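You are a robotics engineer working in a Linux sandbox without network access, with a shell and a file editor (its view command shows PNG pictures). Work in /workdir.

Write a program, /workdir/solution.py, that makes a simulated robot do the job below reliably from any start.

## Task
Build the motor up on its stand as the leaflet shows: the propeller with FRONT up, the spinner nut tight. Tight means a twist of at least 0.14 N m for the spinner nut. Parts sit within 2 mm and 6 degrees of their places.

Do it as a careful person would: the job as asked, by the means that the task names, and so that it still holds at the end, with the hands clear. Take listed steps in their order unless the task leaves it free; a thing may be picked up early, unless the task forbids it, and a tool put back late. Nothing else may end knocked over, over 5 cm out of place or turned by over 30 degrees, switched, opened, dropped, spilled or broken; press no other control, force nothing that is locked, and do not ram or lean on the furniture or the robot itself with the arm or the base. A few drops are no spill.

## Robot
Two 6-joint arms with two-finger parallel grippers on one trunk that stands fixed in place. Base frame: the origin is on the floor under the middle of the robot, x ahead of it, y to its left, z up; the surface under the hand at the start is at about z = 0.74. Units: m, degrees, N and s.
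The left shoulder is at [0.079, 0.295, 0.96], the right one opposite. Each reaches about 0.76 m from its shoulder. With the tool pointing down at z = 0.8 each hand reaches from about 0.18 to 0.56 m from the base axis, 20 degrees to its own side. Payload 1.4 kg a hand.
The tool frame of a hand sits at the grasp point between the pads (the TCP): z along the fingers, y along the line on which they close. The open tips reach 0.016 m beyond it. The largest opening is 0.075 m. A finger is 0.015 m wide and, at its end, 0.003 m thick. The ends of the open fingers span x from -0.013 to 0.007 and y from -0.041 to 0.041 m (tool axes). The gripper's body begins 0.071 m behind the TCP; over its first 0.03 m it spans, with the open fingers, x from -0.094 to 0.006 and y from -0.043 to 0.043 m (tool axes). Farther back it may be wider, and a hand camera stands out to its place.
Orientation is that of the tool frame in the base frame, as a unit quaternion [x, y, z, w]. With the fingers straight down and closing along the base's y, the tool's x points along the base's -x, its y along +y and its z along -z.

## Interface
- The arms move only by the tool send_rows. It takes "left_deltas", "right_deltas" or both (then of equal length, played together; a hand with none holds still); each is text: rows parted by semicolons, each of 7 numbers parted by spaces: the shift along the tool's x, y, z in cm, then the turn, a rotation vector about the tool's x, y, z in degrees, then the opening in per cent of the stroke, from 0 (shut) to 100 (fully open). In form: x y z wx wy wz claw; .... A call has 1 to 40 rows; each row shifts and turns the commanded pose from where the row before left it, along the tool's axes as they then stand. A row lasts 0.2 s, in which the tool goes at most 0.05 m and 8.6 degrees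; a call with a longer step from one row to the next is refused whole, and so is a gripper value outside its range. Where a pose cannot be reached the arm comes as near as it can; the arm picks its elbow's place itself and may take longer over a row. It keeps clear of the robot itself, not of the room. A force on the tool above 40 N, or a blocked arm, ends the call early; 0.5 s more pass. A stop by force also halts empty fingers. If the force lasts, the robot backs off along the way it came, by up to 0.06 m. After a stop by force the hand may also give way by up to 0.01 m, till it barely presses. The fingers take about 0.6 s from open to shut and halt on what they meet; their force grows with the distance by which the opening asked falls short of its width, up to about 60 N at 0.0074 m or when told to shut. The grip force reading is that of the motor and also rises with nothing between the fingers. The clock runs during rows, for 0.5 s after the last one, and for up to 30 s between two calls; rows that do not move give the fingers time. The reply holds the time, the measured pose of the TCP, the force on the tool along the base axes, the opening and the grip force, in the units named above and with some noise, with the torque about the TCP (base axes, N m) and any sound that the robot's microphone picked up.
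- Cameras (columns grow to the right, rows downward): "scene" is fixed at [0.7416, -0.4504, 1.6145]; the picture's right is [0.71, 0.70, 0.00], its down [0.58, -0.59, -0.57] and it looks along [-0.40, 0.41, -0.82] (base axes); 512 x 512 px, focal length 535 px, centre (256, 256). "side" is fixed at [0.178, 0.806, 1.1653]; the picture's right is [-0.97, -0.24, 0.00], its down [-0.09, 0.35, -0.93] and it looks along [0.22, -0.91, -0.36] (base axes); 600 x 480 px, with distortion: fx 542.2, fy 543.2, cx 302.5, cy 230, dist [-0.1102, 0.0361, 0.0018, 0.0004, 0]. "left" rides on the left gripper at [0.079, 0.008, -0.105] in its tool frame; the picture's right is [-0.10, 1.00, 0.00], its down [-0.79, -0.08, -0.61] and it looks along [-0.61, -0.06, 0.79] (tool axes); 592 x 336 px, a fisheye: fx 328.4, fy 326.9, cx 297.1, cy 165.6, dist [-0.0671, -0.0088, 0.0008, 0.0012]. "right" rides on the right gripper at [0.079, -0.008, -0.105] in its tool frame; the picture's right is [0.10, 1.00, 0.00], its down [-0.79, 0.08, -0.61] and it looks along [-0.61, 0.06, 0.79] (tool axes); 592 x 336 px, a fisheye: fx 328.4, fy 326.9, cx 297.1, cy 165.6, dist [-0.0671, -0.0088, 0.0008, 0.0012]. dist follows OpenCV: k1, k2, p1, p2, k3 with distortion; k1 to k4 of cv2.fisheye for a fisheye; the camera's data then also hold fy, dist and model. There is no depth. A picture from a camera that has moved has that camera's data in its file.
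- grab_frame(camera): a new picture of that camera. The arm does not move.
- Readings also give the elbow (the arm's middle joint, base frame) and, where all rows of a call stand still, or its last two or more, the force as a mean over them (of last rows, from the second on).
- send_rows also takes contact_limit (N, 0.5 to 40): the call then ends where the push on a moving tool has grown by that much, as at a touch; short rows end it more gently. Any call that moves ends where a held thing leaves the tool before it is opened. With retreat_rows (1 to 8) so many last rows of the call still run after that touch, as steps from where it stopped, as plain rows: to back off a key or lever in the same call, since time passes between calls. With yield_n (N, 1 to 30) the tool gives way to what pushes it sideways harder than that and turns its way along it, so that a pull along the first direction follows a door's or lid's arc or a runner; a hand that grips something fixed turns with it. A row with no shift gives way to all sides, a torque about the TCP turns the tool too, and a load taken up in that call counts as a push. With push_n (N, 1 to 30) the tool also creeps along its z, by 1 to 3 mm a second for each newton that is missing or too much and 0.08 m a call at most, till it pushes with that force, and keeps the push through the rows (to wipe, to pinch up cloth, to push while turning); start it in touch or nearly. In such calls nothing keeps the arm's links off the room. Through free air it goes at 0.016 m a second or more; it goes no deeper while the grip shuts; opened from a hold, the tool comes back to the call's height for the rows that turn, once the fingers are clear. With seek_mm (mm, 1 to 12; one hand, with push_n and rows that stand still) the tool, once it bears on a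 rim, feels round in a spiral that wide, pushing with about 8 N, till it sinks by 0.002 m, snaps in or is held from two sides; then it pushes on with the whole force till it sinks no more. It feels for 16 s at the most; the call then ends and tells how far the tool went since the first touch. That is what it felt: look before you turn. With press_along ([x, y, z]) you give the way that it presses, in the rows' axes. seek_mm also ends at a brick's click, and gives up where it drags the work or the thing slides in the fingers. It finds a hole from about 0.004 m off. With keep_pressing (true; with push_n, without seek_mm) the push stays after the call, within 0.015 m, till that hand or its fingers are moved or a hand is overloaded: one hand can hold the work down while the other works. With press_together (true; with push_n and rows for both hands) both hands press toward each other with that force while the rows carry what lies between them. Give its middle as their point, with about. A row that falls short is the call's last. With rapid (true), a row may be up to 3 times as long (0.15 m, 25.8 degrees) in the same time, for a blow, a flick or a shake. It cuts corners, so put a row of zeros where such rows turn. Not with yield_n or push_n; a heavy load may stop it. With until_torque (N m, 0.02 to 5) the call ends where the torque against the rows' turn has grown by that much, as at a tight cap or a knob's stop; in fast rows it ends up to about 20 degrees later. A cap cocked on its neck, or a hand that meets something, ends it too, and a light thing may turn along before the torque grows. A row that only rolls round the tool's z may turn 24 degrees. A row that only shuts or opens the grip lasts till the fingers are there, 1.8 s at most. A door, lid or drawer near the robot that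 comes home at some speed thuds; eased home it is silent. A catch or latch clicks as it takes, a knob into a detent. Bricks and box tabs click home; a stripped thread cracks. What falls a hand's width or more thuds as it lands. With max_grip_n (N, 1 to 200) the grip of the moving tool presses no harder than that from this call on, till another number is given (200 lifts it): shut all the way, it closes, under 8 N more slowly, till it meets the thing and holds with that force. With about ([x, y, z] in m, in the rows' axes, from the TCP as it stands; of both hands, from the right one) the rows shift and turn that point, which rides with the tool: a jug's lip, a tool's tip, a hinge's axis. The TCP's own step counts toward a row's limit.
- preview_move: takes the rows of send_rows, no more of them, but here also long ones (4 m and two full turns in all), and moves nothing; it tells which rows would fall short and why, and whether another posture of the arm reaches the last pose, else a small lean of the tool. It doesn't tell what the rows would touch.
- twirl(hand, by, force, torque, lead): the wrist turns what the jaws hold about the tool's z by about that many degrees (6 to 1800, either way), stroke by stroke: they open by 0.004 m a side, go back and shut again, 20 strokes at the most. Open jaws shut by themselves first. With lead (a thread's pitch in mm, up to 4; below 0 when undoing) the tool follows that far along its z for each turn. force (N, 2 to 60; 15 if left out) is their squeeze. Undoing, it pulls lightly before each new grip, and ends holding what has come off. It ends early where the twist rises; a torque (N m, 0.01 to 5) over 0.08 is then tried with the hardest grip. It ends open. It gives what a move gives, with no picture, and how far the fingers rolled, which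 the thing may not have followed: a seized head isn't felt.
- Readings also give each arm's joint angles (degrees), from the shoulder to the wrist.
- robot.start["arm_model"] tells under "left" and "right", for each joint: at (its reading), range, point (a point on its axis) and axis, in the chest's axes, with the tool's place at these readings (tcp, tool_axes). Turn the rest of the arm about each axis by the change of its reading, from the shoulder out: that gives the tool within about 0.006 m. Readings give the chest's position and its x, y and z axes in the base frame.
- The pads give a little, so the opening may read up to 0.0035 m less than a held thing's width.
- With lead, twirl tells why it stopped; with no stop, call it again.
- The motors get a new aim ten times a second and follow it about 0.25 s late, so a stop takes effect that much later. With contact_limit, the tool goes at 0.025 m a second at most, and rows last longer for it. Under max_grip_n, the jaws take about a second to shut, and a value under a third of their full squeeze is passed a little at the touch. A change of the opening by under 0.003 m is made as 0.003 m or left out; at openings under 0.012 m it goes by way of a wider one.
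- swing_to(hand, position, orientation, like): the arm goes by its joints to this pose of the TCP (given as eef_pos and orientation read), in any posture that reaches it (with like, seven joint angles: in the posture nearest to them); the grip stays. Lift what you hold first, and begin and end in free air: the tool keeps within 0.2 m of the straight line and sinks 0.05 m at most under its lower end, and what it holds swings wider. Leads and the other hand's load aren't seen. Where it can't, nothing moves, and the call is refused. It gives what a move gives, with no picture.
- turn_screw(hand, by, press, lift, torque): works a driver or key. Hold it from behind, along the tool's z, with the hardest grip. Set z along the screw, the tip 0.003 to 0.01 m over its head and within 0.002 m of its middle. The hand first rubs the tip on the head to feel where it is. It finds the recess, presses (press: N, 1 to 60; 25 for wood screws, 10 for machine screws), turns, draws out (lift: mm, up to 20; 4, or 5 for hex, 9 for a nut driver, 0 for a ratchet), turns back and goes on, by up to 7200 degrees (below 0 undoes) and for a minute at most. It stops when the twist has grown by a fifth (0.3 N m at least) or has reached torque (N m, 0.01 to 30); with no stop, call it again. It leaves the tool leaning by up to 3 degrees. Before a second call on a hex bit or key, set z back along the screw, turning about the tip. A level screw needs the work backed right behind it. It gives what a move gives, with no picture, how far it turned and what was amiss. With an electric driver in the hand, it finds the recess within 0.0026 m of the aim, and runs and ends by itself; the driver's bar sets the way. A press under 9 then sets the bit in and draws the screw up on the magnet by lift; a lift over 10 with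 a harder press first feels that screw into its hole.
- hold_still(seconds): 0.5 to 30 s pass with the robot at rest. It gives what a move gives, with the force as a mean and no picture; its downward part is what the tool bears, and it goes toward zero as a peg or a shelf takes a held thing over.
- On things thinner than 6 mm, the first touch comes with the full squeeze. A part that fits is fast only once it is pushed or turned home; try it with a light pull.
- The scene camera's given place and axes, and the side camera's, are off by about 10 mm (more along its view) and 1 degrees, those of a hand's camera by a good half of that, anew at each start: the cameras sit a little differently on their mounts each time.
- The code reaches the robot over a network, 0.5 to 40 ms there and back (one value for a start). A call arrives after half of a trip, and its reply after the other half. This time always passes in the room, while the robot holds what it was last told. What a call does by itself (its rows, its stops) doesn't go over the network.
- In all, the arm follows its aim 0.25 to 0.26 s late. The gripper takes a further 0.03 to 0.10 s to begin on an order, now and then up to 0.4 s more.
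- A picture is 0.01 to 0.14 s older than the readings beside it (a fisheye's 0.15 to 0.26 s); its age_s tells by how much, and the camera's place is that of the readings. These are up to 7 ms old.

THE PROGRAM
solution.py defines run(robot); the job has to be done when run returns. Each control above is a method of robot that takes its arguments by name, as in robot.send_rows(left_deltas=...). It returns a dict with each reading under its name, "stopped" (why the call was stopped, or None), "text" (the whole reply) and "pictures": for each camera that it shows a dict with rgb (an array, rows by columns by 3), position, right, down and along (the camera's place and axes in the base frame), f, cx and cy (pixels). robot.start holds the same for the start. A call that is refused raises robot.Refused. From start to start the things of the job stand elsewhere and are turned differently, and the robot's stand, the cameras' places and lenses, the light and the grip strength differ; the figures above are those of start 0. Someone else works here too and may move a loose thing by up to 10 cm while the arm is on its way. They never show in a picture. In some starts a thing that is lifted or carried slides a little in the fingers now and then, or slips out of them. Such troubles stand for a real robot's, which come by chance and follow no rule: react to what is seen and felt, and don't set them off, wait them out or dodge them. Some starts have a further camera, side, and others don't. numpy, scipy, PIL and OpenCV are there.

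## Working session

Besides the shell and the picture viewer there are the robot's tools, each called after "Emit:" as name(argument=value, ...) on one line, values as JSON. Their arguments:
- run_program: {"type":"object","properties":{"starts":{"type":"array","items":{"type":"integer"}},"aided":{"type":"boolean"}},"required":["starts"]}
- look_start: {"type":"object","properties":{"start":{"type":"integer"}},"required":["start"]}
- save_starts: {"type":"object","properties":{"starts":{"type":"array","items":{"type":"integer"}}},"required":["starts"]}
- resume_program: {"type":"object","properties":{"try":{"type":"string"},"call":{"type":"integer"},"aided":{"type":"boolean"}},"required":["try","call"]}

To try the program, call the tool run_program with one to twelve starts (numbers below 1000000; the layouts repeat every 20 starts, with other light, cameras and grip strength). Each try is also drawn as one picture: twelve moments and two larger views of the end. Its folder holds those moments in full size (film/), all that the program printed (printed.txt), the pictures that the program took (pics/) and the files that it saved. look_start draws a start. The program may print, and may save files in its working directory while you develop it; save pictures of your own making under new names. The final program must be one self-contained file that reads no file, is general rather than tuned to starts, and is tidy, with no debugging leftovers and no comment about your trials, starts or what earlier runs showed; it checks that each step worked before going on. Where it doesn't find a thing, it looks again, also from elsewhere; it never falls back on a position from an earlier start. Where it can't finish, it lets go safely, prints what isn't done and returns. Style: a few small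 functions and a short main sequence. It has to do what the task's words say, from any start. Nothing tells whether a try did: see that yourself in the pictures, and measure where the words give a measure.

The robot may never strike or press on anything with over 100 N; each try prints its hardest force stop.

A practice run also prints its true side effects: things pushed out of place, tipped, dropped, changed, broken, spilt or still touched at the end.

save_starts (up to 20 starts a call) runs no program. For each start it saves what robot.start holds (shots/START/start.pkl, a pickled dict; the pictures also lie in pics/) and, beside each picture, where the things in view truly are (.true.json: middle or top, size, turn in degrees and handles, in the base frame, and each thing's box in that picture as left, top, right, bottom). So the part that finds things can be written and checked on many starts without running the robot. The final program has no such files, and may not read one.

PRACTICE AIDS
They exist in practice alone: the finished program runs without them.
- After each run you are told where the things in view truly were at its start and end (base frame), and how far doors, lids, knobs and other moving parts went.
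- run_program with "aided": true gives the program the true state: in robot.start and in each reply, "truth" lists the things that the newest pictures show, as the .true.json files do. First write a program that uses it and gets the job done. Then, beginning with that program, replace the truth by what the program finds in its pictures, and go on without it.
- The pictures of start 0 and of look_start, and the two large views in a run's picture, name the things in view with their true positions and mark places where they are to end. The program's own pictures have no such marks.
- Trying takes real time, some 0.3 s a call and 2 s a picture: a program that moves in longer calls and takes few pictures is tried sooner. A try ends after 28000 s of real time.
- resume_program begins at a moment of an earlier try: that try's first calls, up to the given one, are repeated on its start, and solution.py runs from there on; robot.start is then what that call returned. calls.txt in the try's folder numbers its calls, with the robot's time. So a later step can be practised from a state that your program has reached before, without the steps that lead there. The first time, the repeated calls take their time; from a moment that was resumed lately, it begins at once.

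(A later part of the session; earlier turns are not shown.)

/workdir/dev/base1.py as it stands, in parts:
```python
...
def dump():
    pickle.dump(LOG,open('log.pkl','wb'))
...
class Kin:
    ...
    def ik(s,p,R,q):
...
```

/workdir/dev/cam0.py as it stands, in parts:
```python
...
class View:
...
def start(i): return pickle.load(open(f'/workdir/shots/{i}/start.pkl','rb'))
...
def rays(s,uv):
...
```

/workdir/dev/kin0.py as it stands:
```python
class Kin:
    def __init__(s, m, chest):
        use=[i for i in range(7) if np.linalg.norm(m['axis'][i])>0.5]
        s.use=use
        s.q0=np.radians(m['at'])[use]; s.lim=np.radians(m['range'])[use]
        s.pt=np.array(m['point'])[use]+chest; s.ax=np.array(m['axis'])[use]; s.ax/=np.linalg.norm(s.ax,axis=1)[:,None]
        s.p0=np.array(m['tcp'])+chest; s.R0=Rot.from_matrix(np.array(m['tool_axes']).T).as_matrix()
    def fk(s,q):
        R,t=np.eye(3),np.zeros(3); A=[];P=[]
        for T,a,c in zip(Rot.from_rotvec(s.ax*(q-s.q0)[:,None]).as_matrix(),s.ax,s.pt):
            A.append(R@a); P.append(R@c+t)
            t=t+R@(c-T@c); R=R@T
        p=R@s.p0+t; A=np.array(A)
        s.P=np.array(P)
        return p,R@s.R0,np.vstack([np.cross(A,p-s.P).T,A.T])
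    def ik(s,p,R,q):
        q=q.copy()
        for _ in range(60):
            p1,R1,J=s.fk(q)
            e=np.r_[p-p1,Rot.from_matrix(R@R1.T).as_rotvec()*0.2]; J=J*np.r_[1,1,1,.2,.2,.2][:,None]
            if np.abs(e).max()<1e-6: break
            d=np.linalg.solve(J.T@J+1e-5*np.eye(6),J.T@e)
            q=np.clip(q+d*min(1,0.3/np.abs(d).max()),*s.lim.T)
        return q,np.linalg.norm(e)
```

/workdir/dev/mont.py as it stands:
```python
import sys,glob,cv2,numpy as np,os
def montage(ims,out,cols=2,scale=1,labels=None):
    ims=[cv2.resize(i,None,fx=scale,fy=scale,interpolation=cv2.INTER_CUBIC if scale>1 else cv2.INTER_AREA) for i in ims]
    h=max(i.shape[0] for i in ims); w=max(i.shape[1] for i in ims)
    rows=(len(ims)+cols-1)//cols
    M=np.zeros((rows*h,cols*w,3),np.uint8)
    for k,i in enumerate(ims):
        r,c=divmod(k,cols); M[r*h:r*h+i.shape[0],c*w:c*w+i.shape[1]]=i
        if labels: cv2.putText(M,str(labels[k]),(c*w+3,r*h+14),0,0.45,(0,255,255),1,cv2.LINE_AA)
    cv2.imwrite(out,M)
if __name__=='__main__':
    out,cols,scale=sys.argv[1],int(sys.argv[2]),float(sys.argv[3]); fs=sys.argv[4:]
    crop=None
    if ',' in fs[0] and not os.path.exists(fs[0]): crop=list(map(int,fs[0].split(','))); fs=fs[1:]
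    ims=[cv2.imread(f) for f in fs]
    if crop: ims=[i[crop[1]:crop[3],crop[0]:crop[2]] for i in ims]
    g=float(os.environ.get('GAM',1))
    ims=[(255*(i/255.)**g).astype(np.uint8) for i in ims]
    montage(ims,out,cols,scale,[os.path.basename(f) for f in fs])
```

View /workdir/view/a.png

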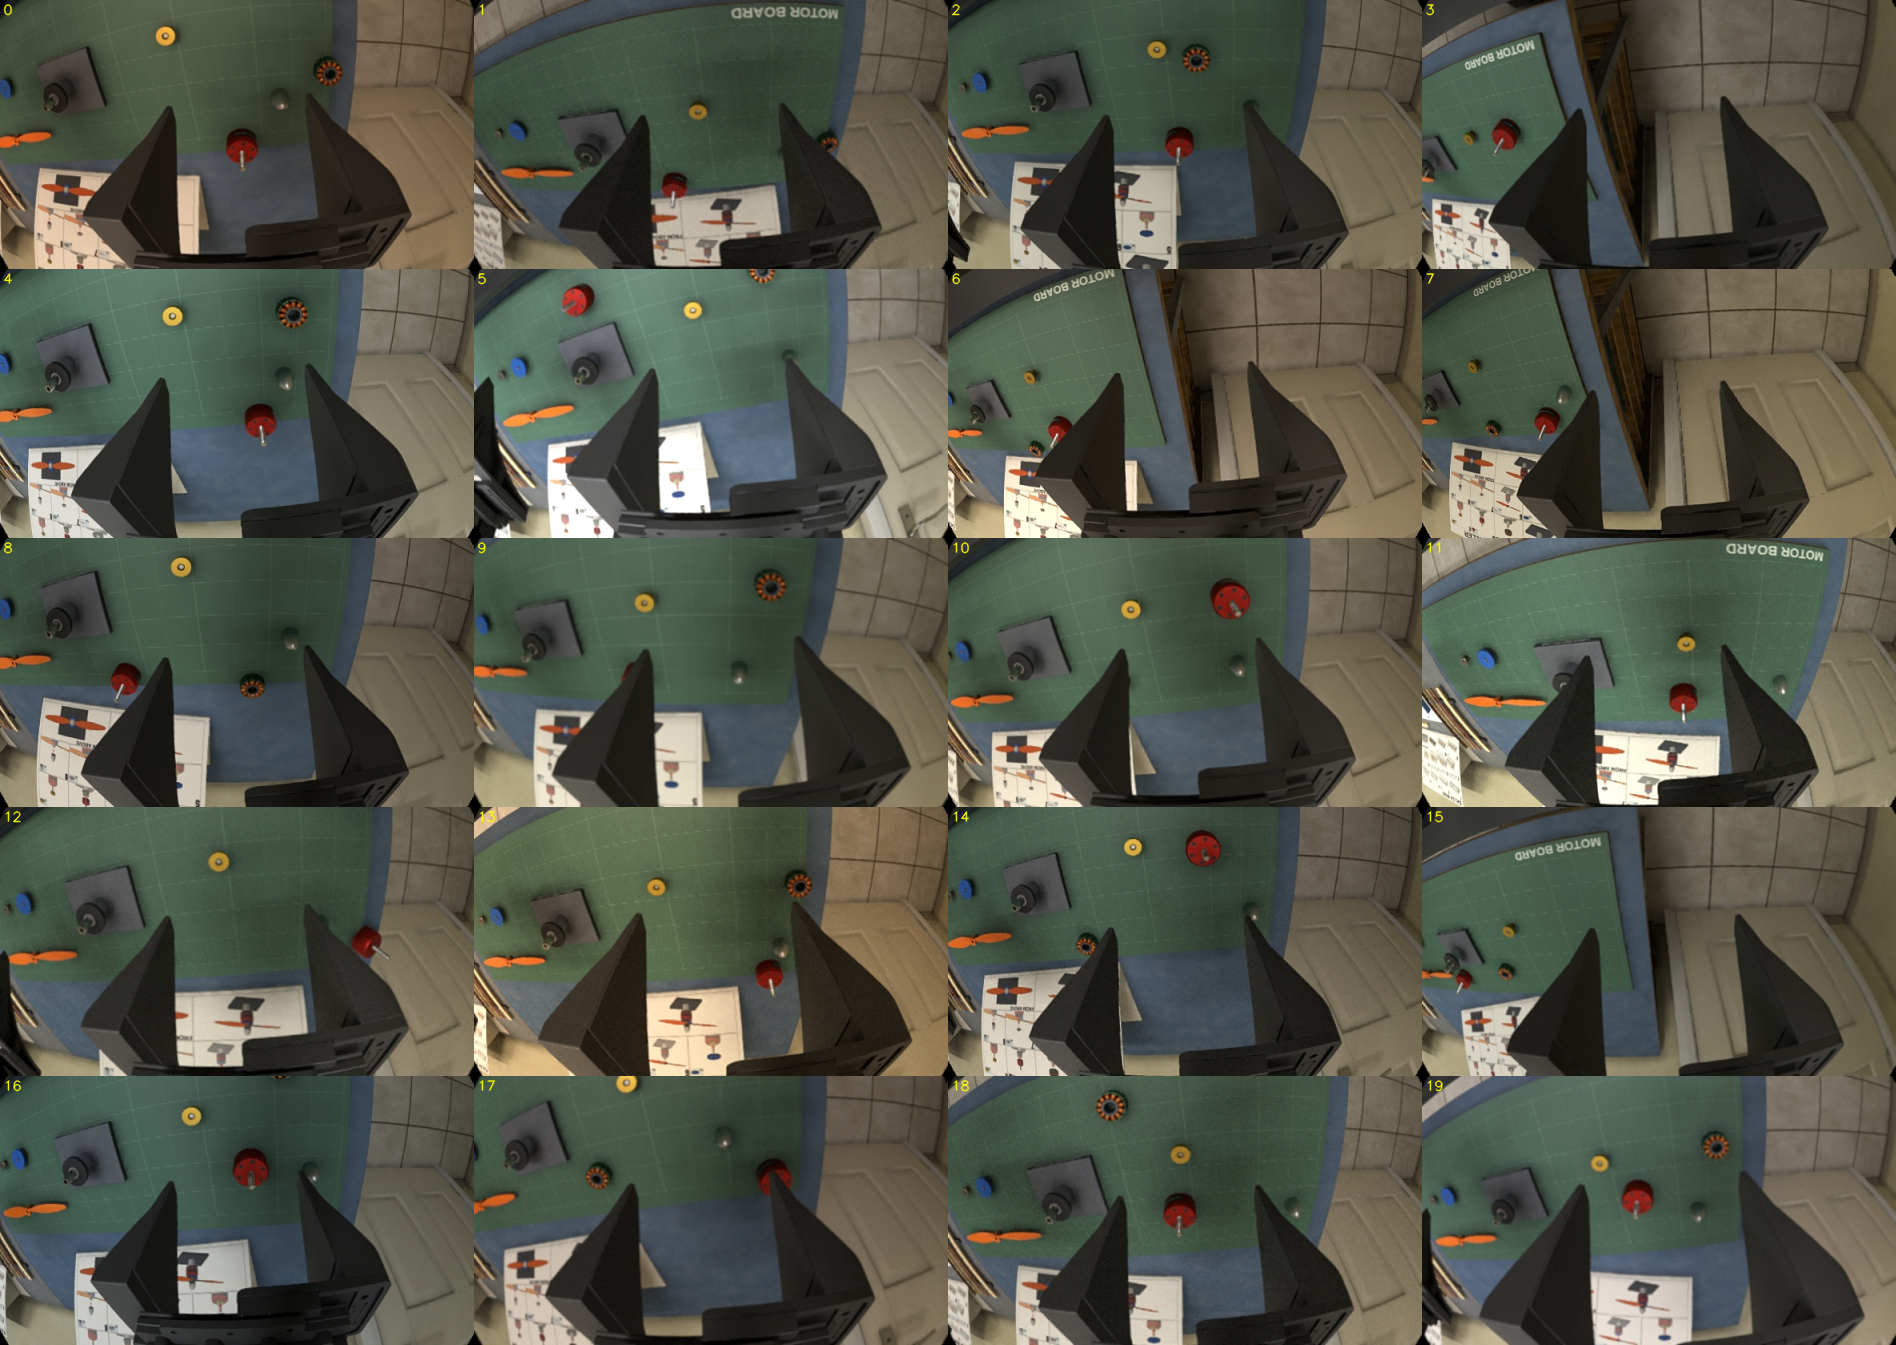

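View /workdir/view/b.png

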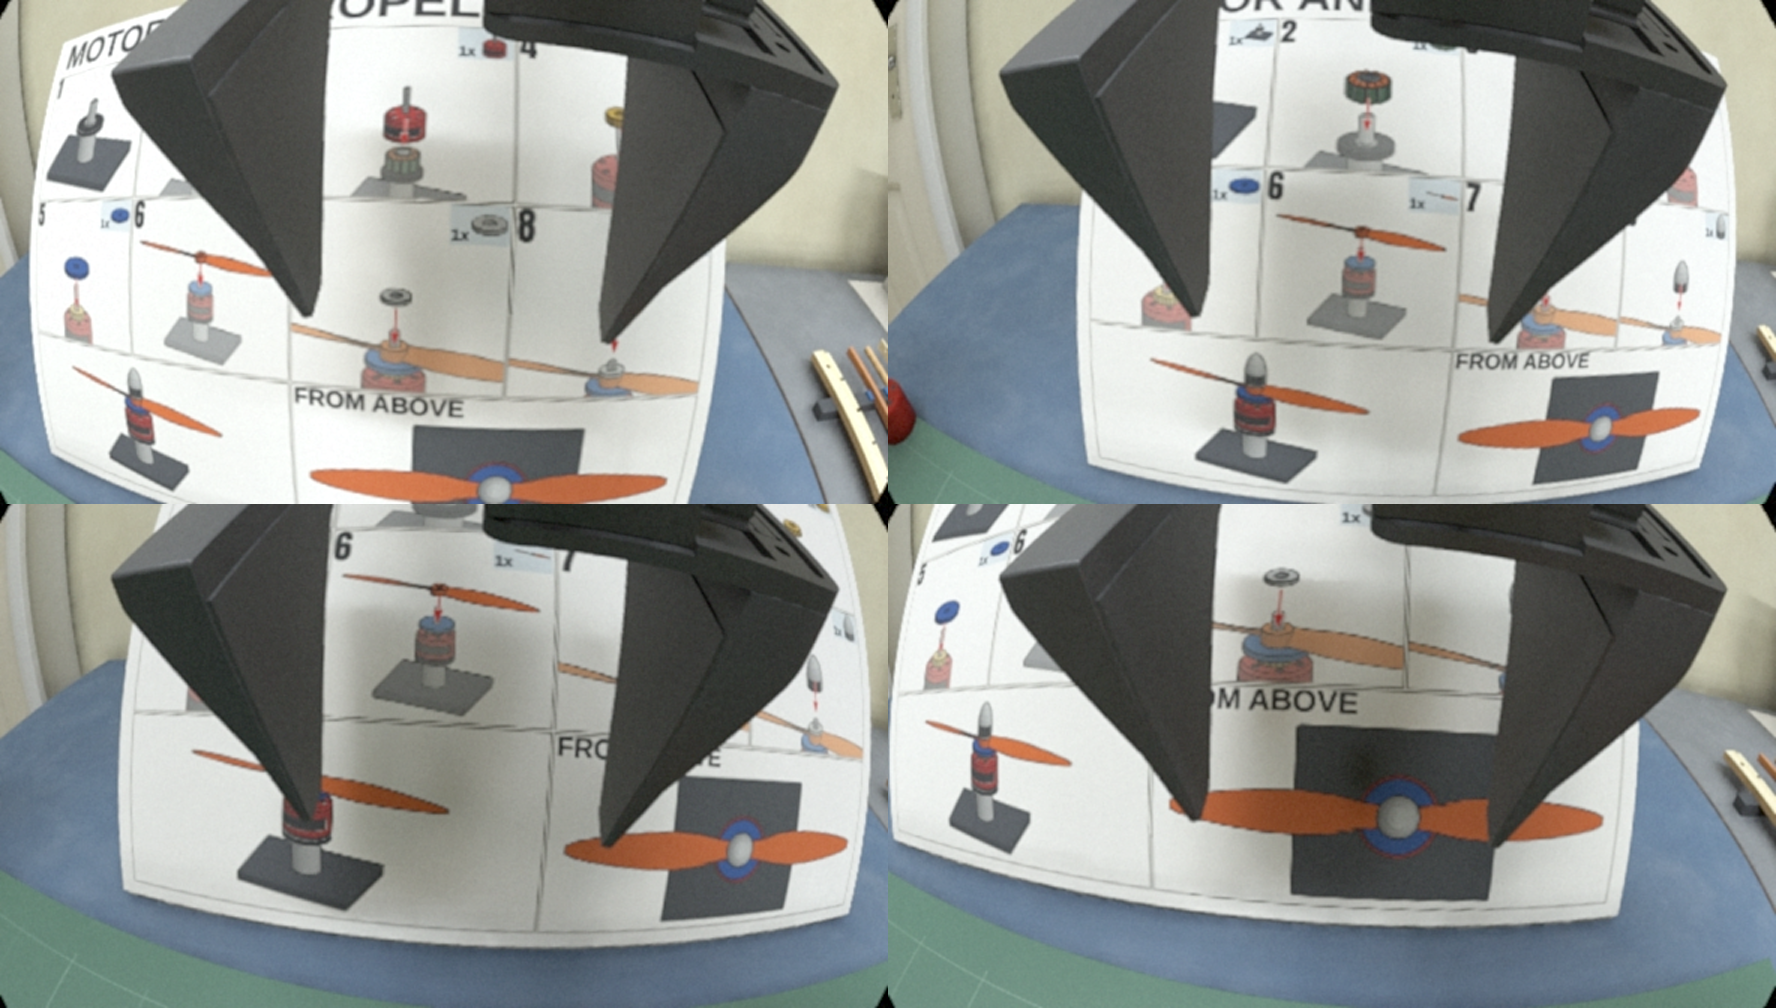

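```bash
cd /workdir/dev; python3 -c "
from cam0 import *
from mont import montage
L=pickle.load(open('../runs/004_start4/log.pkl','rb'))
def g(i): return (255*(i/255.)**0.75).astype(np.uint8)
ims=[g(r['pictures'][c]['rgb'][0:180,207:387,::-1][::-1,::-1]) for t,c,r in L if c!='move' and t not in('leaf','fr')]
k=(1,4,5,7,8,9,10,13,14,17,22,25,27,28,30,32,33,35,37,40)
montage([ims[i] for i in k],'../view/a.png',5,2,k)
s=start(4); K=Kin(s['arm_model']['right'],np.array(s['chest position']))
for t,c,r in L:
    if c=='move' and t=='fr':
        qc=K.ik(r['cp'],r['cR'],K.q0)[0]
        q=K.ik(np.array(r['right_eef_pos']),Rot.from_quat(r['right_orientation']).as_matrix(),K.q0)[0]
        print(((r['cp']-[.368,-.015,.88])*1000).round(1),((np.array(r['right_eef_pos'])-[.368,-.015,.88])*1000).round(1),np.degrees(qc-q).round(2),np.array(r['right_joint angles'])[K.use],r['right_wrist_force'])
"
```

```text
[1.5 1.4 0. ] [0.9 0.4 2.1] [ 0.17  0.7  -0.61  0.32  0.37  0.23] [42.6 26.3 94.5 38.8 89.6 -0.2] [-3.3, -2.4, -0.7]
[2.9 2.7 0. ] [2.3 2.3 1.9] [ 0.1   0.62 -0.55  0.33  0.35  0.17] [42.7 26.8 93.9 38.9 89.6 -0.2] [-3.7, -3.9, -1.2]
[4.4 4.1 0. ] [3.7 3.5 2.7] [ 0.11  0.7  -0.49  0.19  0.35  0.18] [42.6 27.1 93.2 39.3 89.6 -0.2] [-3.6, -4.5, -2.2]
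[5.9 5.4 0. ] [4.9 4.9 1.3] [ 0.1   0.56 -0.6   0.33  0.39  0.16] [42.7 27.6 92.7 39.3 89.6 -0.2] [-3.6, -3.3, -1.1]
[7.3 6.8 0. ] [6.9 6.1 2. ] [ 0.13  0.73 -0.73  0.51  0.3   0.1 ] [42.6 28.  91.9 39.6 89.6 -0.2] [-5.4, -5.2, -1.4]
[5.9 5.4 0. ] [6.9 6.1 2.3] [ 0.13  0.33 -0.04  0.23  0.3   0.1 ] [42.6 28.  92.  39.6 89.6 -0.2] [-0.9, -1.0, -0.1]
[4.4 4.1 0. ] [6.3 6.1 2. ] [ 0.09 -0.11  0.57 -0.05  0.33  0.06] [42.7 28.  92.1 39.6 89.6 -0.2] [2.0, 2.0, 1.4]
[2.9 2.7 0. ] [ 4.1  3.7 -0.7] [ 0.13 -0.55  0.7  -0.37  0.34  0.16] [42.6 27.9 92.7 39.6 89.6 -0.2] [2.4, 2.4, 1.2]
[1.5 1.4 0. ] [ 1.2  1.  -3.8] [ 0.13 -0.87  0.54 -0.52  0.33  0.12] [42.6 27.9 93.4 39.6 89.6 -0.2] [3.0, 3.2, 0.0]
[0. 0. 0.] [-0.5  0.  -4.5] [ 0.08 -1.03  0.62 -0.55  0.38  0.18] [42.7 27.6 94.  39.4 89.6 -0.2] [3.1, 3.0, 0.6]
[-1.5 -1.4  0. ] [-2.1 -1.6 -4.3] [ 0.06 -0.99  0.61 -0.61  0.24  0.06] [42.7 27.1 94.5 39.4 89.6 -0.2] [3.6, 2.7, -0.2]
[-2.9 -2.7  0. ] [-3.9 -3.1 -4.3] [ 0.04 -0.92  0.49 -0.57  0.24  0.05] [42.7 26.6 95.3 39.  89.6 -0.2] [3.7, 1.8, -0.5]
[-4.4 -4.1  0. ] [-5.2 -4.4 -3.6] [ 0.1  -0.87  0.58 -0.66  0.36  0.08] [42.7 26.1 95.9 38.8 89.6 -0.1] [6.1, 4.9, -0.5]
[-5.9 -5.4  0. ] [-7.  -5.9 -3.6] [ 0.08 -0.8   0.47 -0.62  0.36  0.07] [42.7 25.6 96.6 38.6 89.6 -0.1] [2.9, 3.6, 0.9]
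[0. 0. 0.] [-1.4 -1.1  2.9] [ 0.07  0.78 -0.51 -0.01  0.28  0.16] [42.6 25.8 95.1 38.8 89.6 -0.2] [-4.4, -2.5, -1.7]
[-1.4  1.5  0. ] [-1.9 -0.1  3. ] [ 0.2   0.72 -0.4  -0.06  0.32  0.28] [42.8 25.8 95.1 38.8 89.7  0. ] [-2.3, -2.1, -0.8]
[-2.7  2.9  0. ] [-2.6  0.5  2.6] [ 0.41  0.75 -0.55  0.1   0.45  0.2 ] [42.9 25.9 95.1 38.8 89.8  0.3] [-2.5, -2.8, -1.8]
[-4.1  4.4  0. ] [-4.2  2.3  2.6] [ 0.35  0.74 -0.53  0.08  0.44  0.25] [43.3 25.9 95.  38.8 89.8  0.5] [-2.8, -3.2, -0.4]
[-5.4  5.9  0. ] [-5.4  3.8  2.3] [ 0.36  0.69 -0.53  0.13  0.45  0.26] [43.6 25.9 95.  38.8 90.   0.8] [-2.2, -4.0, -1.3]
[-6.8  7.3  0. ] [-6.7  5.2  2.8] [ 0.37  0.73 -0.47  0.04  0.45  0.27] [43.9 25.9 95.  38.8 90.1  1.1] [-1.8, -3.2, -0.7]
[-5.4  5.9  0. ] [-6.4  4.8  2.8] [ 0.16  0.73 -0.47  0.03  0.38  0.07] [43.8 25.9 95.  38.8 90.   1. ] [-1.7, -2.8, -0.1]
[-4.1  4.4  0. ] [-5.5  3.6  1.8] [ 0.11  0.62 -0.52  0.1   0.39 -0.09] [43.5 26.  95.  38.8 90.   1. ] [-3.1, -2.4, -0.6]
[-2.7  2.9  0. ] [-5.4  3.5  1.8] [-0.22  0.67 -0.61  0.21  0.11 -0.47] [43.5 26.  95.  38.8 90.   1. ] [-2.5, -1.3, 0.0]
[-1.4  1.5  0. ] [-4.   2.6  1.6] [-0.27  0.57 -0.51  0.2   0.09 -0.52] [43.3 26.1 95.  38.8 90.   0.8] [-1.3, 1.6, 1.0]
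[0. 0. 0.] [-2.4  0.5  1.4] [-0.22  0.57 -0.54  0.19 -0.02 -0.6 ] [43.  26.1 95.  38.8 90.   0.5] [-1.9, -1.1, 0.3]
[ 1.4 -1.5  0. ] [-0.8 -0.7  1.5] [-0.22  0.5  -0.42  0.13 -0.02 -0.6 ] [42.7 26.1 95.  38.8 90.   0.3] [-2.0, -2.2, 0.3]
[ 2.7 -2.9  0. ] [ 0.7 -2.5  1.3] [-0.22  0.48 -0.43  0.12 -0.12 -0.58] [42.4 26.1 95.  38.8 90.   0.1] [-2.5, -1.6, 0.4]
[ 4.1 -4.4  0. ] [ 2.1 -4.3  1.3] [-0.22  0.49 -0.44  0.08 -0.23 -0.57] [42.1 26.1 95.  38.8 89.9 -0.3] [-2.9, -1.5, -1.1]
[ 5.4 -5.9  0. ] [ 3.3 -5.5  1.3] [-0.28  0.56 -0.57  0.24 -0.29 -0.62] [41.9 26.1 95.  38.8 89.9 -0.4] [-2.8, -1.4, -0.5]
[0. 0. 0.] [ 1.8 -3.3  1.6] [ 0.48  0.49 -0.39  0.13 -0.03  0.1 ] [42.3 26.1 94.9 38.8 90.  -0.1] [-2.5, -2.4, -0.5]
[0. 0. 2.] [ 1.7 -3.2  2.1] [ 0.47  0.3  -0.44  0.26  0.03  0.19] [42.3 26.1 94.8 38.9 90.  -0.2] [-2.4, -2.7, -0.6]
[0. 0. 4.] [ 1.2 -2.8  3.4] [ 0.4   0.19 -0.42  0.25  0.04  0.11] [42.4 26.1 94.5 39.4 90.  -0.1] [-2.5, -4.8, -1.9]
[0. 0. 6.] [ 0.2 -2.5  4.1] [ 0.28  0.13 -0.62  0.4   0.06  0.1 ] [42.5 26.1 94.3 39.7 90.  -0.1] [-1.2, -2.0, -1.8]
[0. 0. 8.] [ 0.5 -2.1  6.5] [ 0.27  0.05 -0.41  0.27  0.06  0.09] [42.5 26.1 93.7 40.3 90.  -0.1] [-2.0, -1.6, -0.8]
[ 0.  0. 10.] [ 0.6 -2.1  7.2] [ 0.3  -0.13 -0.44  0.36  0.11  0.11] [42.5 26.1 93.5 40.6 90.  -0.1] [-1.2, -2.1, -2.2]
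[0. 0. 8.] [ 0.6 -2.1  7.1] [ 0.3  -0.02 -0.15 -0.03  0.11  0.11] [42.5 26.1 93.6 40.6 90.  -0.1] [0.4, -0.2, -0.1]
[0. 0. 6.] [ 0.5 -2.   7.1] [ 0.28  0.11  0.14 -0.44  0.1   0.09] [42.5 26.1 93.6 40.6 90.  -0.1] [0.9, -1.2, 0.2]
[0. 0. 4.] [ 1.8 -0.9  7. ] [ 0.28  0.18  0.41 -0.42  0.09  0.14] [42.5 26.1 93.6 40.1 90.  -0.1] [0.2, 0.4, 1.1]
[0. 0. 2.] [ 2.3 -0.6  6.6] [ 0.26  0.34  0.52 -0.48  0.    0.13] [42.5 26.1 93.7 39.8 90.  -0.1] [1.3, 1.2, 1.5]
[0. 0. 0.] [2.4 0.  6.6] [ 0.24  0.5   0.73 -0.69  0.04 -0.  ] [42.5 26.1 93.8 39.6 90.  -0.1] [3.1, 3.0, 1.6]
[ 0.  0. -2.] [ 2.1 -0.4  4.2] [ 0.25  0.58  0.51 -0.56  0.05  0.01] [42.5 26.2 94.2 39.2 90.  -0.1] [-0.3, -1.7, 0.7]
[ 0.  0. -4.] [3.1 0.2 3.4] [ 0.27  0.52  0.88 -0.75  0.01  0.03] [42.5 26.3 94.3 38.7 90.  -0.1] [0.2, -0.3, 1.5]
[ 0.  0. -6.] [3.1 0.7 1.4] [ 0.21  0.46  0.97 -0.79 -0.01 -0.02] [42.5 26.4 94.5 38.4 90.  -0.1] [0.7, -0.5, 1.8]
[ 0.  0. -8.] [ 2.3 -0.1 -1.2] [ 0.22  0.66  0.52 -0.54 -0.01 -0.01] [42.6 26.5 95.1 37.8 90.  -0.1] [-0.2, -0.4, 1.2]
[0. 0. 0.] [ 0.1 -2.4 -1.5] [ 0.26  0.15 -0.56  0.32  0.05  0.09] [42.5 26.4 95.1 38.6 90.  -0.1] [-1.9, -2.1, -1.3]
```

View /workdir/view/a.png

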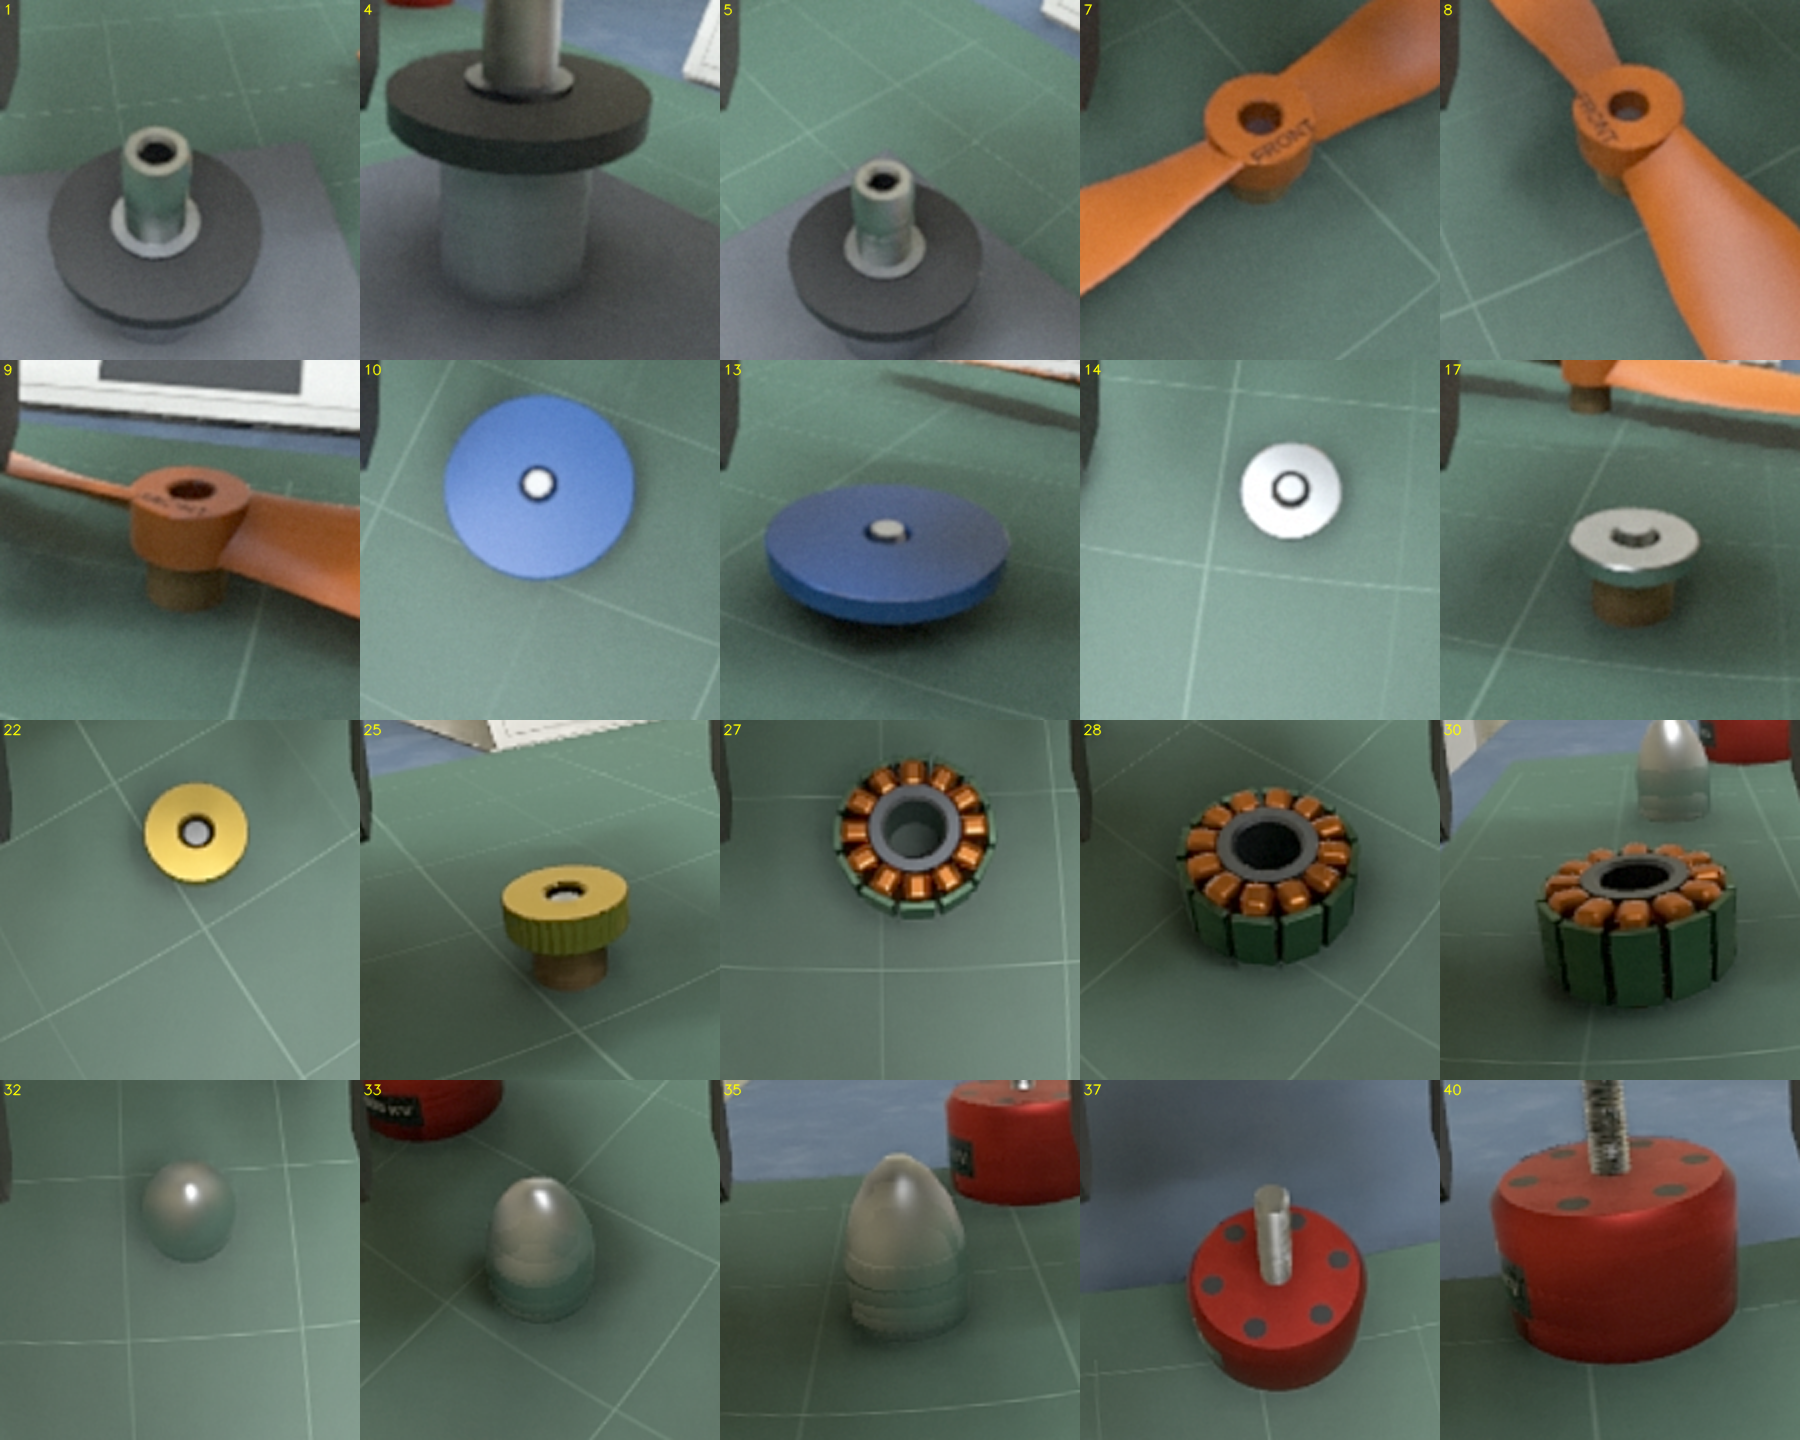

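```bash
cd /workdir/dev; cat > grid0.py <<'EOF'
from cam0 import *
from scipy import ndimage as ndi
from scipy.optimize import least_squares
ZB=0.752; PITCH=0.05
def green(rgb):
    f=cv2.GaussianBlur(rgb.astype(np.float32),(0,0),1.5)+2
    a=np.log(f[...,1]/f[...,0]); b=np.log(f[...,1]/f[...,2])
    return (a+b>0.22)&(a>0.02)&(b>0.02)&(f[...,1]>35)
def ridges(v,sig=1.2):
    g=np.log(v.rgb.astype(np.float32)@np.float32([.3,.55,.15])+8)
    D=lambda o: ndi.gaussian_filter(g,sig,order=o)
    gx,gy,gxx,gyy,gxy=D((0,1)),D((1,0)),D((0,2)),D((2,0)),D((1,1))
    h=np.hypot((gxx-gyy)/2,gxy); lam=(gxx+gyy)/2-h
    a=0.5*np.arctan2(-2*gxy,gyy-gxx); nx,ny=np.cos(a),np.sin(a)
    t=-(gx*nx+gy*ny)/np.minimum(lam,-1e-9)
    m=ndi.binary_erosion(green(v.rgb),iterations=4)
    if m.sum()<100: return np.zeros((0,2)),np.zeros((0,2)),np.zeros(0)
    noise=np.median(h[m])
    k=m&(np.abs(t*nx)<=.5)&(np.abs(t*ny)<=.5)&(-lam>4*noise)&(h>1.8*noise)
    y,x=np.nonzero(k)
    return np.c_[x+(t*nx)[k],y+(t*ny)[k]],np.c_[nx[k],ny[k]],-lam[k]/noise
def onplane(d,R,p,z=ZB):
    w=d@R.T
    return p[:2]+w[...,:2]*((z-p[2])/np.minimum(w[...,2],-1e-3))[...,None]
def gridfit(v,org,R,p,search=True):
    uv,n,w=ridges(v)
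    d=v.rays(uv); dn=v.rays(uv+n); dt=v.rays(uv+n[:,::-1]*[1,-1])
    X=onplane(d,R,p); T=onplane(dt,R,p)-X; T/=np.linalg.norm(T,axis=1)[:,None]
    ax=np.argmin(np.abs(T),1); k=np.abs(T).min(1)<0.42
    uv,d,dn,ax,w=uv[k],d[k],dn[k],ax[k],w[k]; i=np.arange(len(d))
    sc=np.abs((onplane(dn,R,p)-onplane(d,R,p))[i,ax])
    def res(x): 
        X=(onplane(d,Rot.from_rotvec(x[:3]).as_matrix()@R,p+x[3:])-org)[i,ax]
        return ((X+PITCH/2)%PITCH-PITCH/2)/sc
    x=np.zeros(6)
    if search:
        j=np.random.default_rng(0).permutation(np.flatnonzero(sc<0.0025))[:500]; best=0
        for rx in np.arange(-8,8.1,1.):
          for ry in np.arange(-8,8.1,1.):
            for rz in np.arange(-7.5,8,1.5):
                rv=np.radians([rx,ry,rz]); U=(onplane(d[j],Rot.from_rotvec(rv).as_matrix()@R,p)-p[:2])[np.arange(len(j)),ax[j]]
                dz=np.arange(-0.024,0.025,0.006); E=np.exp(2j*np.pi/PITCH*(U*(1+dz/(p[2]-ZB))[:,None]+(p[:2]-org)[ax[j]]))
                S=np.c_[E@(ax[j]==0),E@(ax[j]==1)]; b=np.abs(S).sum(1).argmax()
                if np.abs(S[b]).sum()>best: best=np.abs(S[b]).sum(); x=np.r_[rv,-np.angle(S[b])/2/np.pi*PITCH,dz[b]]
    for c in (8,6,4,3,2,1.5,1,1,1,1):
        r=res(x); J=np.column_stack([(res(x+e)-r)/1e-6 for e in np.eye(6)*1e-6])
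        W=np.clip(1-(r/(1.5*c))**2,0,1)**2*np.minimum(w/10,1)*(np.abs(J).max(1)<1e5)
        H=J.T@(J*W[:,None]); x=x-np.linalg.solve(H+np.eye(6),J.T@(W*r))
    r=res(x); good=np.abs(r)<1
    return Rot.from_rotvec(x[:3]).as_matrix()@R,p+x[3:],dict(x=x,n=len(r),inl=good.mean(),rms=r[good].std(),sd=np.sqrt(np.diag(np.linalg.inv(H)))*0.5,uv=uv,r=r)
if __name__=='__main__':
    L=pickle.load(open('../runs/004_start4/log.pkl','rb')); out=[]
    for t,c,r in L:
        if c=='move': last=r; continue
        if t=='leaf': continue
        v=View(r['pictures'][c]); R,p,o=gridfit(v,np.array([0.358,-0.015]),v.R,v.p)
        print(len(out),c,t[:8],np.degrees(o['x'][:3]).round(2),(o['x'][3:]*1000).round(1),o['n'],'%.2f %.2f'%(o['inl'],o['rms']),np.degrees(o['sd'][:3]).round(2),(o['sd'][3:]*1000).round(2))
        out.append(dict(tag=t,side=c,pic=r['pictures'][c],R=R,p=p,move=last))
    pickle.dump(out,open('v4.pkl','wb'))
EOF
time python3 grid0.py
```

```text
0 right stand [-0.96  3.22  0.53] [13.8  6.3 -8.5] 2391 0.93 0.28 [0.02 0.03 0.01] [0.15 0.11 0.08]
1 right stand [-0.93  3.31  0.52] [-27.2  -8.7  -7.2] 2354 0.93 0.28 [0.01 0.02 0.01] [0.08 0.08 0.06]
2 right stand [-1.07  3.22  0.52] [  0.4   7.9 -10.9] 2083 0.85 0.31 [0.02 0.02 0.01] [0.12 0.07 0.06]
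3 right stand [-1.09  3.2   0.99] [14.9  5.5 -7.6] 2328 0.86 0.27 [0.01 0.01 0.01] [0.06 0.05 0.04]
4 right stand [-1.68  2.59  1.61] [15.   5.2 -4.3] 1478 0.86 0.26 [0.02 0.02 0.02] [0.09 0.07 0.07]
5 right stand [-1.07  3.13  0.89] [15.   5.8 -6.8] 2447 0.90 0.26 [0.02 0.02 0.01] [0.11 0.08 0.07]
6 right fr [-1.09  3.14  0.83] [14.9  5.4 -6.4] 2338 0.91 0.26 [0.02 0.02 0.01] [0.11 0.08 0.07]
7 right fr [-1.09  3.24  0.85] [15.2  5.5 -7.2] 2466 0.89 0.26 [0.02 0.02 0.01] [0.1  0.08 0.06]
8 right fr [-1.17  3.13  0.72] [15.8  4.7 -6.9] 2433 0.90 0.26 [0.02 0.02 0.01] [0.11 0.08 0.07]
9 right fr [-1.09  3.11  0.91] [14.5  6.5 -6.7] 2374 0.89 0.25 [0.02 0.02 0.01] [0.11 0.08 0.07]
10 right fr [-1.14  3.15  0.69] [15.7  5.3 -7.2] 2410 0.91 0.27 [0.02 0.02 0.01] [0.11 0.08 0.07]
11 right fr [-1.16  3.12  0.72] [15.9  4.7 -6.4] 2501 0.88 0.27 [0.02 0.02 0.01] [0.1  0.08 0.06]
12 right large pr [ 2.04  2.45 -0.79] [ 16.9   1.9 -10.9] 2156 0.91 0.23 [0.01 0.03 0.01] [0.1  0.05 0.03]
13 right large pr [2.08 2.87 0.22] [ 18.8 -10.9  -4.9] 1939 0.86 0.24 [0.02 0.02 0.01] [0.06 0.05 0.04]
14 right large pr [1.63 3.02 0.01] [  8.2  10.7 -11. ] 1947 0.80 0.27 [0.02 0.02 0.01] [0.05 0.04 0.04]
15 right large pr [1.04 2.82 1.5 ] [20.   3.1 -2.4] 1181 0.80 0.25 [0.01 0.02 0.03] [0.05 0.06 0.04]
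16 right spinner  [ 1.26  2.64 -0.96] [ 16.3   3.1 -10.6] 3908 0.86 0.29 [0.01 0.02 0.01] [0.05 0.04 0.02]
17 right spinner  [1.35 2.92 0.28] [20.4 -8.5 -5.6] 2750 0.83 0.29 [0.01 0.02 0.01] [0.04 0.05 0.04]
18 right spinner  [0.81 3.12 0.05] [  5.1  10.6 -11. ] 2338 0.79 0.29 [0.02 0.01 0.01] [0.05 0.05 0.04]
19 right spinner  [0.12 2.82 1.29] [18.6  4.8 -2.9] 1700 0.85 0.32 [0.01 0.02 0.02] [0.04 0.06 0.04]
20 right propelle [ 2.33  1.99 -0.77] [ 17.    3.4 -10.3] 3163 0.88 0.33 [0.01 0.02 0.01] [0.06 0.04 0.03]
21 right propelle [2.43 2.35 0.31] [17.8 -9.5 -5.4] 2759 0.86 0.32 [0.01 0.02 0.01] [0.04 0.04 0.03]
22 right propelle [1.96 2.68 0.02] [  9.1  12.8 -11. ] 3003 0.84 0.29 [0.01 0.01 0.01] [0.04 0.03 0.03]
23 right propelle [1.31 2.53 1.22] [20.   4.3 -3.1] 1737 0.88 0.28 [0.01 0.02 0.01] [0.03 0.05 0.04]
24 left stand [ 1.74 -1.67  1.42] [ 1.1 -6.9 -0.8] 2474 0.96 0.29 [0.02 0.02 0.01] [0.13 0.08 0.08]
25 left stand [ 1.24 -1.09  2.02] [ 1.5 -7.   0.2] 1927 0.90 0.32 [0.01 0.01 0.01] [0.07 0.05 0.04]
26 left stand [ 1.69 -1.73  1.04] [ 3.8 -5.4 -3.1] 2500 0.96 0.31 [0.01 0.02 0.01] [0.11 0.09 0.08]
27 left drive hu [ 2.21 -1.21  0.91] [ 3.3 -5.8 -1.5] 3867 0.93 0.26 [0.01 0.01 0.01] [0.06 0.05 0.05]
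28 left drive hu [ 2.52 -1.84 -0.55] [ 2.9 -7.  -4.6] 4889 0.88 0.30 [0.01 0.01 0.  ] [0.04 0.03 0.02]
29 left drive hu [ 2.23 -1.25  0.69] [-0.3 -8.   1.6] 3099 0.87 0.29 [0.01 0.01 0.01] [0.04 0.03 0.03]
30 left drive hu [ 2.02 -1.07  0.61] [ 5.  -1.1 -4.4] 3709 0.80 0.32 [0.01 0.01 0.01] [0.02 0.03 0.03]
31 left drive hu [ 1.31 -0.66  1.86] [ 3.7 -6.4  0.4] 2649 0.88 0.32 [0.01 0.01 0.01] [0.03 0.04 0.03]
32 left wound st [2.02 0.19 0.91] [ 5.1 -3.4 -1.5] 2218 0.95 0.32 [0.02 0.02 0.01] [0.1  0.1  0.09]
33 left wound st [ 2.63 -0.28 -0.34] [ 4.5 -4.  -5.1] 3289 0.80 0.33 [0.01 0.02 0.01] [0.06 0.05 0.04]
34 left wound st [2.17 0.06 0.66] [ 2.4 -8.3  1. ] 3871 0.84 0.33 [0.01 0.01 0.01] [0.03 0.03 0.03]
35 left wound st [1.8  0.21 0.61] [ 4.1  0.5 -4.2] 2409 0.87 0.31 [0.01 0.01 0.01] [0.04 0.05 0.03]
36 left wound st [ 1.11 -0.02  1.87] [ 5.4 -4.9 -0.4] 2056 0.87 0.28 [0.01 0.01 0.01] [0.02 0.05 0.04]
37 left spinner  [1.8  0.21 1.05] [ 5.4 -3.5 -1.8] 1444 0.95 0.26 [0.02 0.05 0.02] [0.2  0.13 0.12]
38 left spinner  [ 2.45 -0.25 -0.34] [ 5.1 -4.7 -5.6] 2617 0.86 0.25 [0.02 0.03 0.01] [0.1  0.06 0.05]
39 left spinner  [2.24 0.16 0.65] [ 2.4 -9.6  0.7] 3196 0.81 0.29 [0.01 0.01 0.01] [0.05 0.03 0.04]
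40 left spinner  [1.87 0.24 0.78] [ 4.5 -0.3 -4.3] 1700 0.88 0.28 [0.02 0.02 0.02] [0.06 0.06 0.04]
41 left spinner  [1.08 0.25 1.74] [ 5.5 -6.2 -0.1] 1930 0.83 0.29 [0.01 0.02 0.02] [0.03 0.05 0.04]
42 left motor be [2.39 0.32 1.24] [ 5.  -6.2  0.9] 617 0.89 0.15 [0.09 0.14 0.05] [0.65 0.29 0.54]
43 left motor be [ 2.16 -0.02  0.62] [ 4.7 -4.8 -2.9] 1151 0.85 0.21 [0.02 0.08 0.01] [0.26 0.1  0.09]
44 left motor be [ 2.23 -0.1   0.85] [ 1.3 -9.4  0.5] 2128 0.77 0.25 [0.02 0.02 0.01] [0.09 0.06 0.09]
45 left motor be [ 1.63 -0.08  0.65] [ 3.6 -0.3 -3.4] 764 0.91 0.20 [0.06 0.04 0.04] [0.2  0.14 0.21]
46 left motor be [1.06 0.24 1.56] [ 4.9 -7.   0.2] 1137 0.79 0.27 [0.01 0.03 0.02] [0.06 0.07 0.05]
real	1m10.977s
user	2m3.595s
sys	0m0.646s
```

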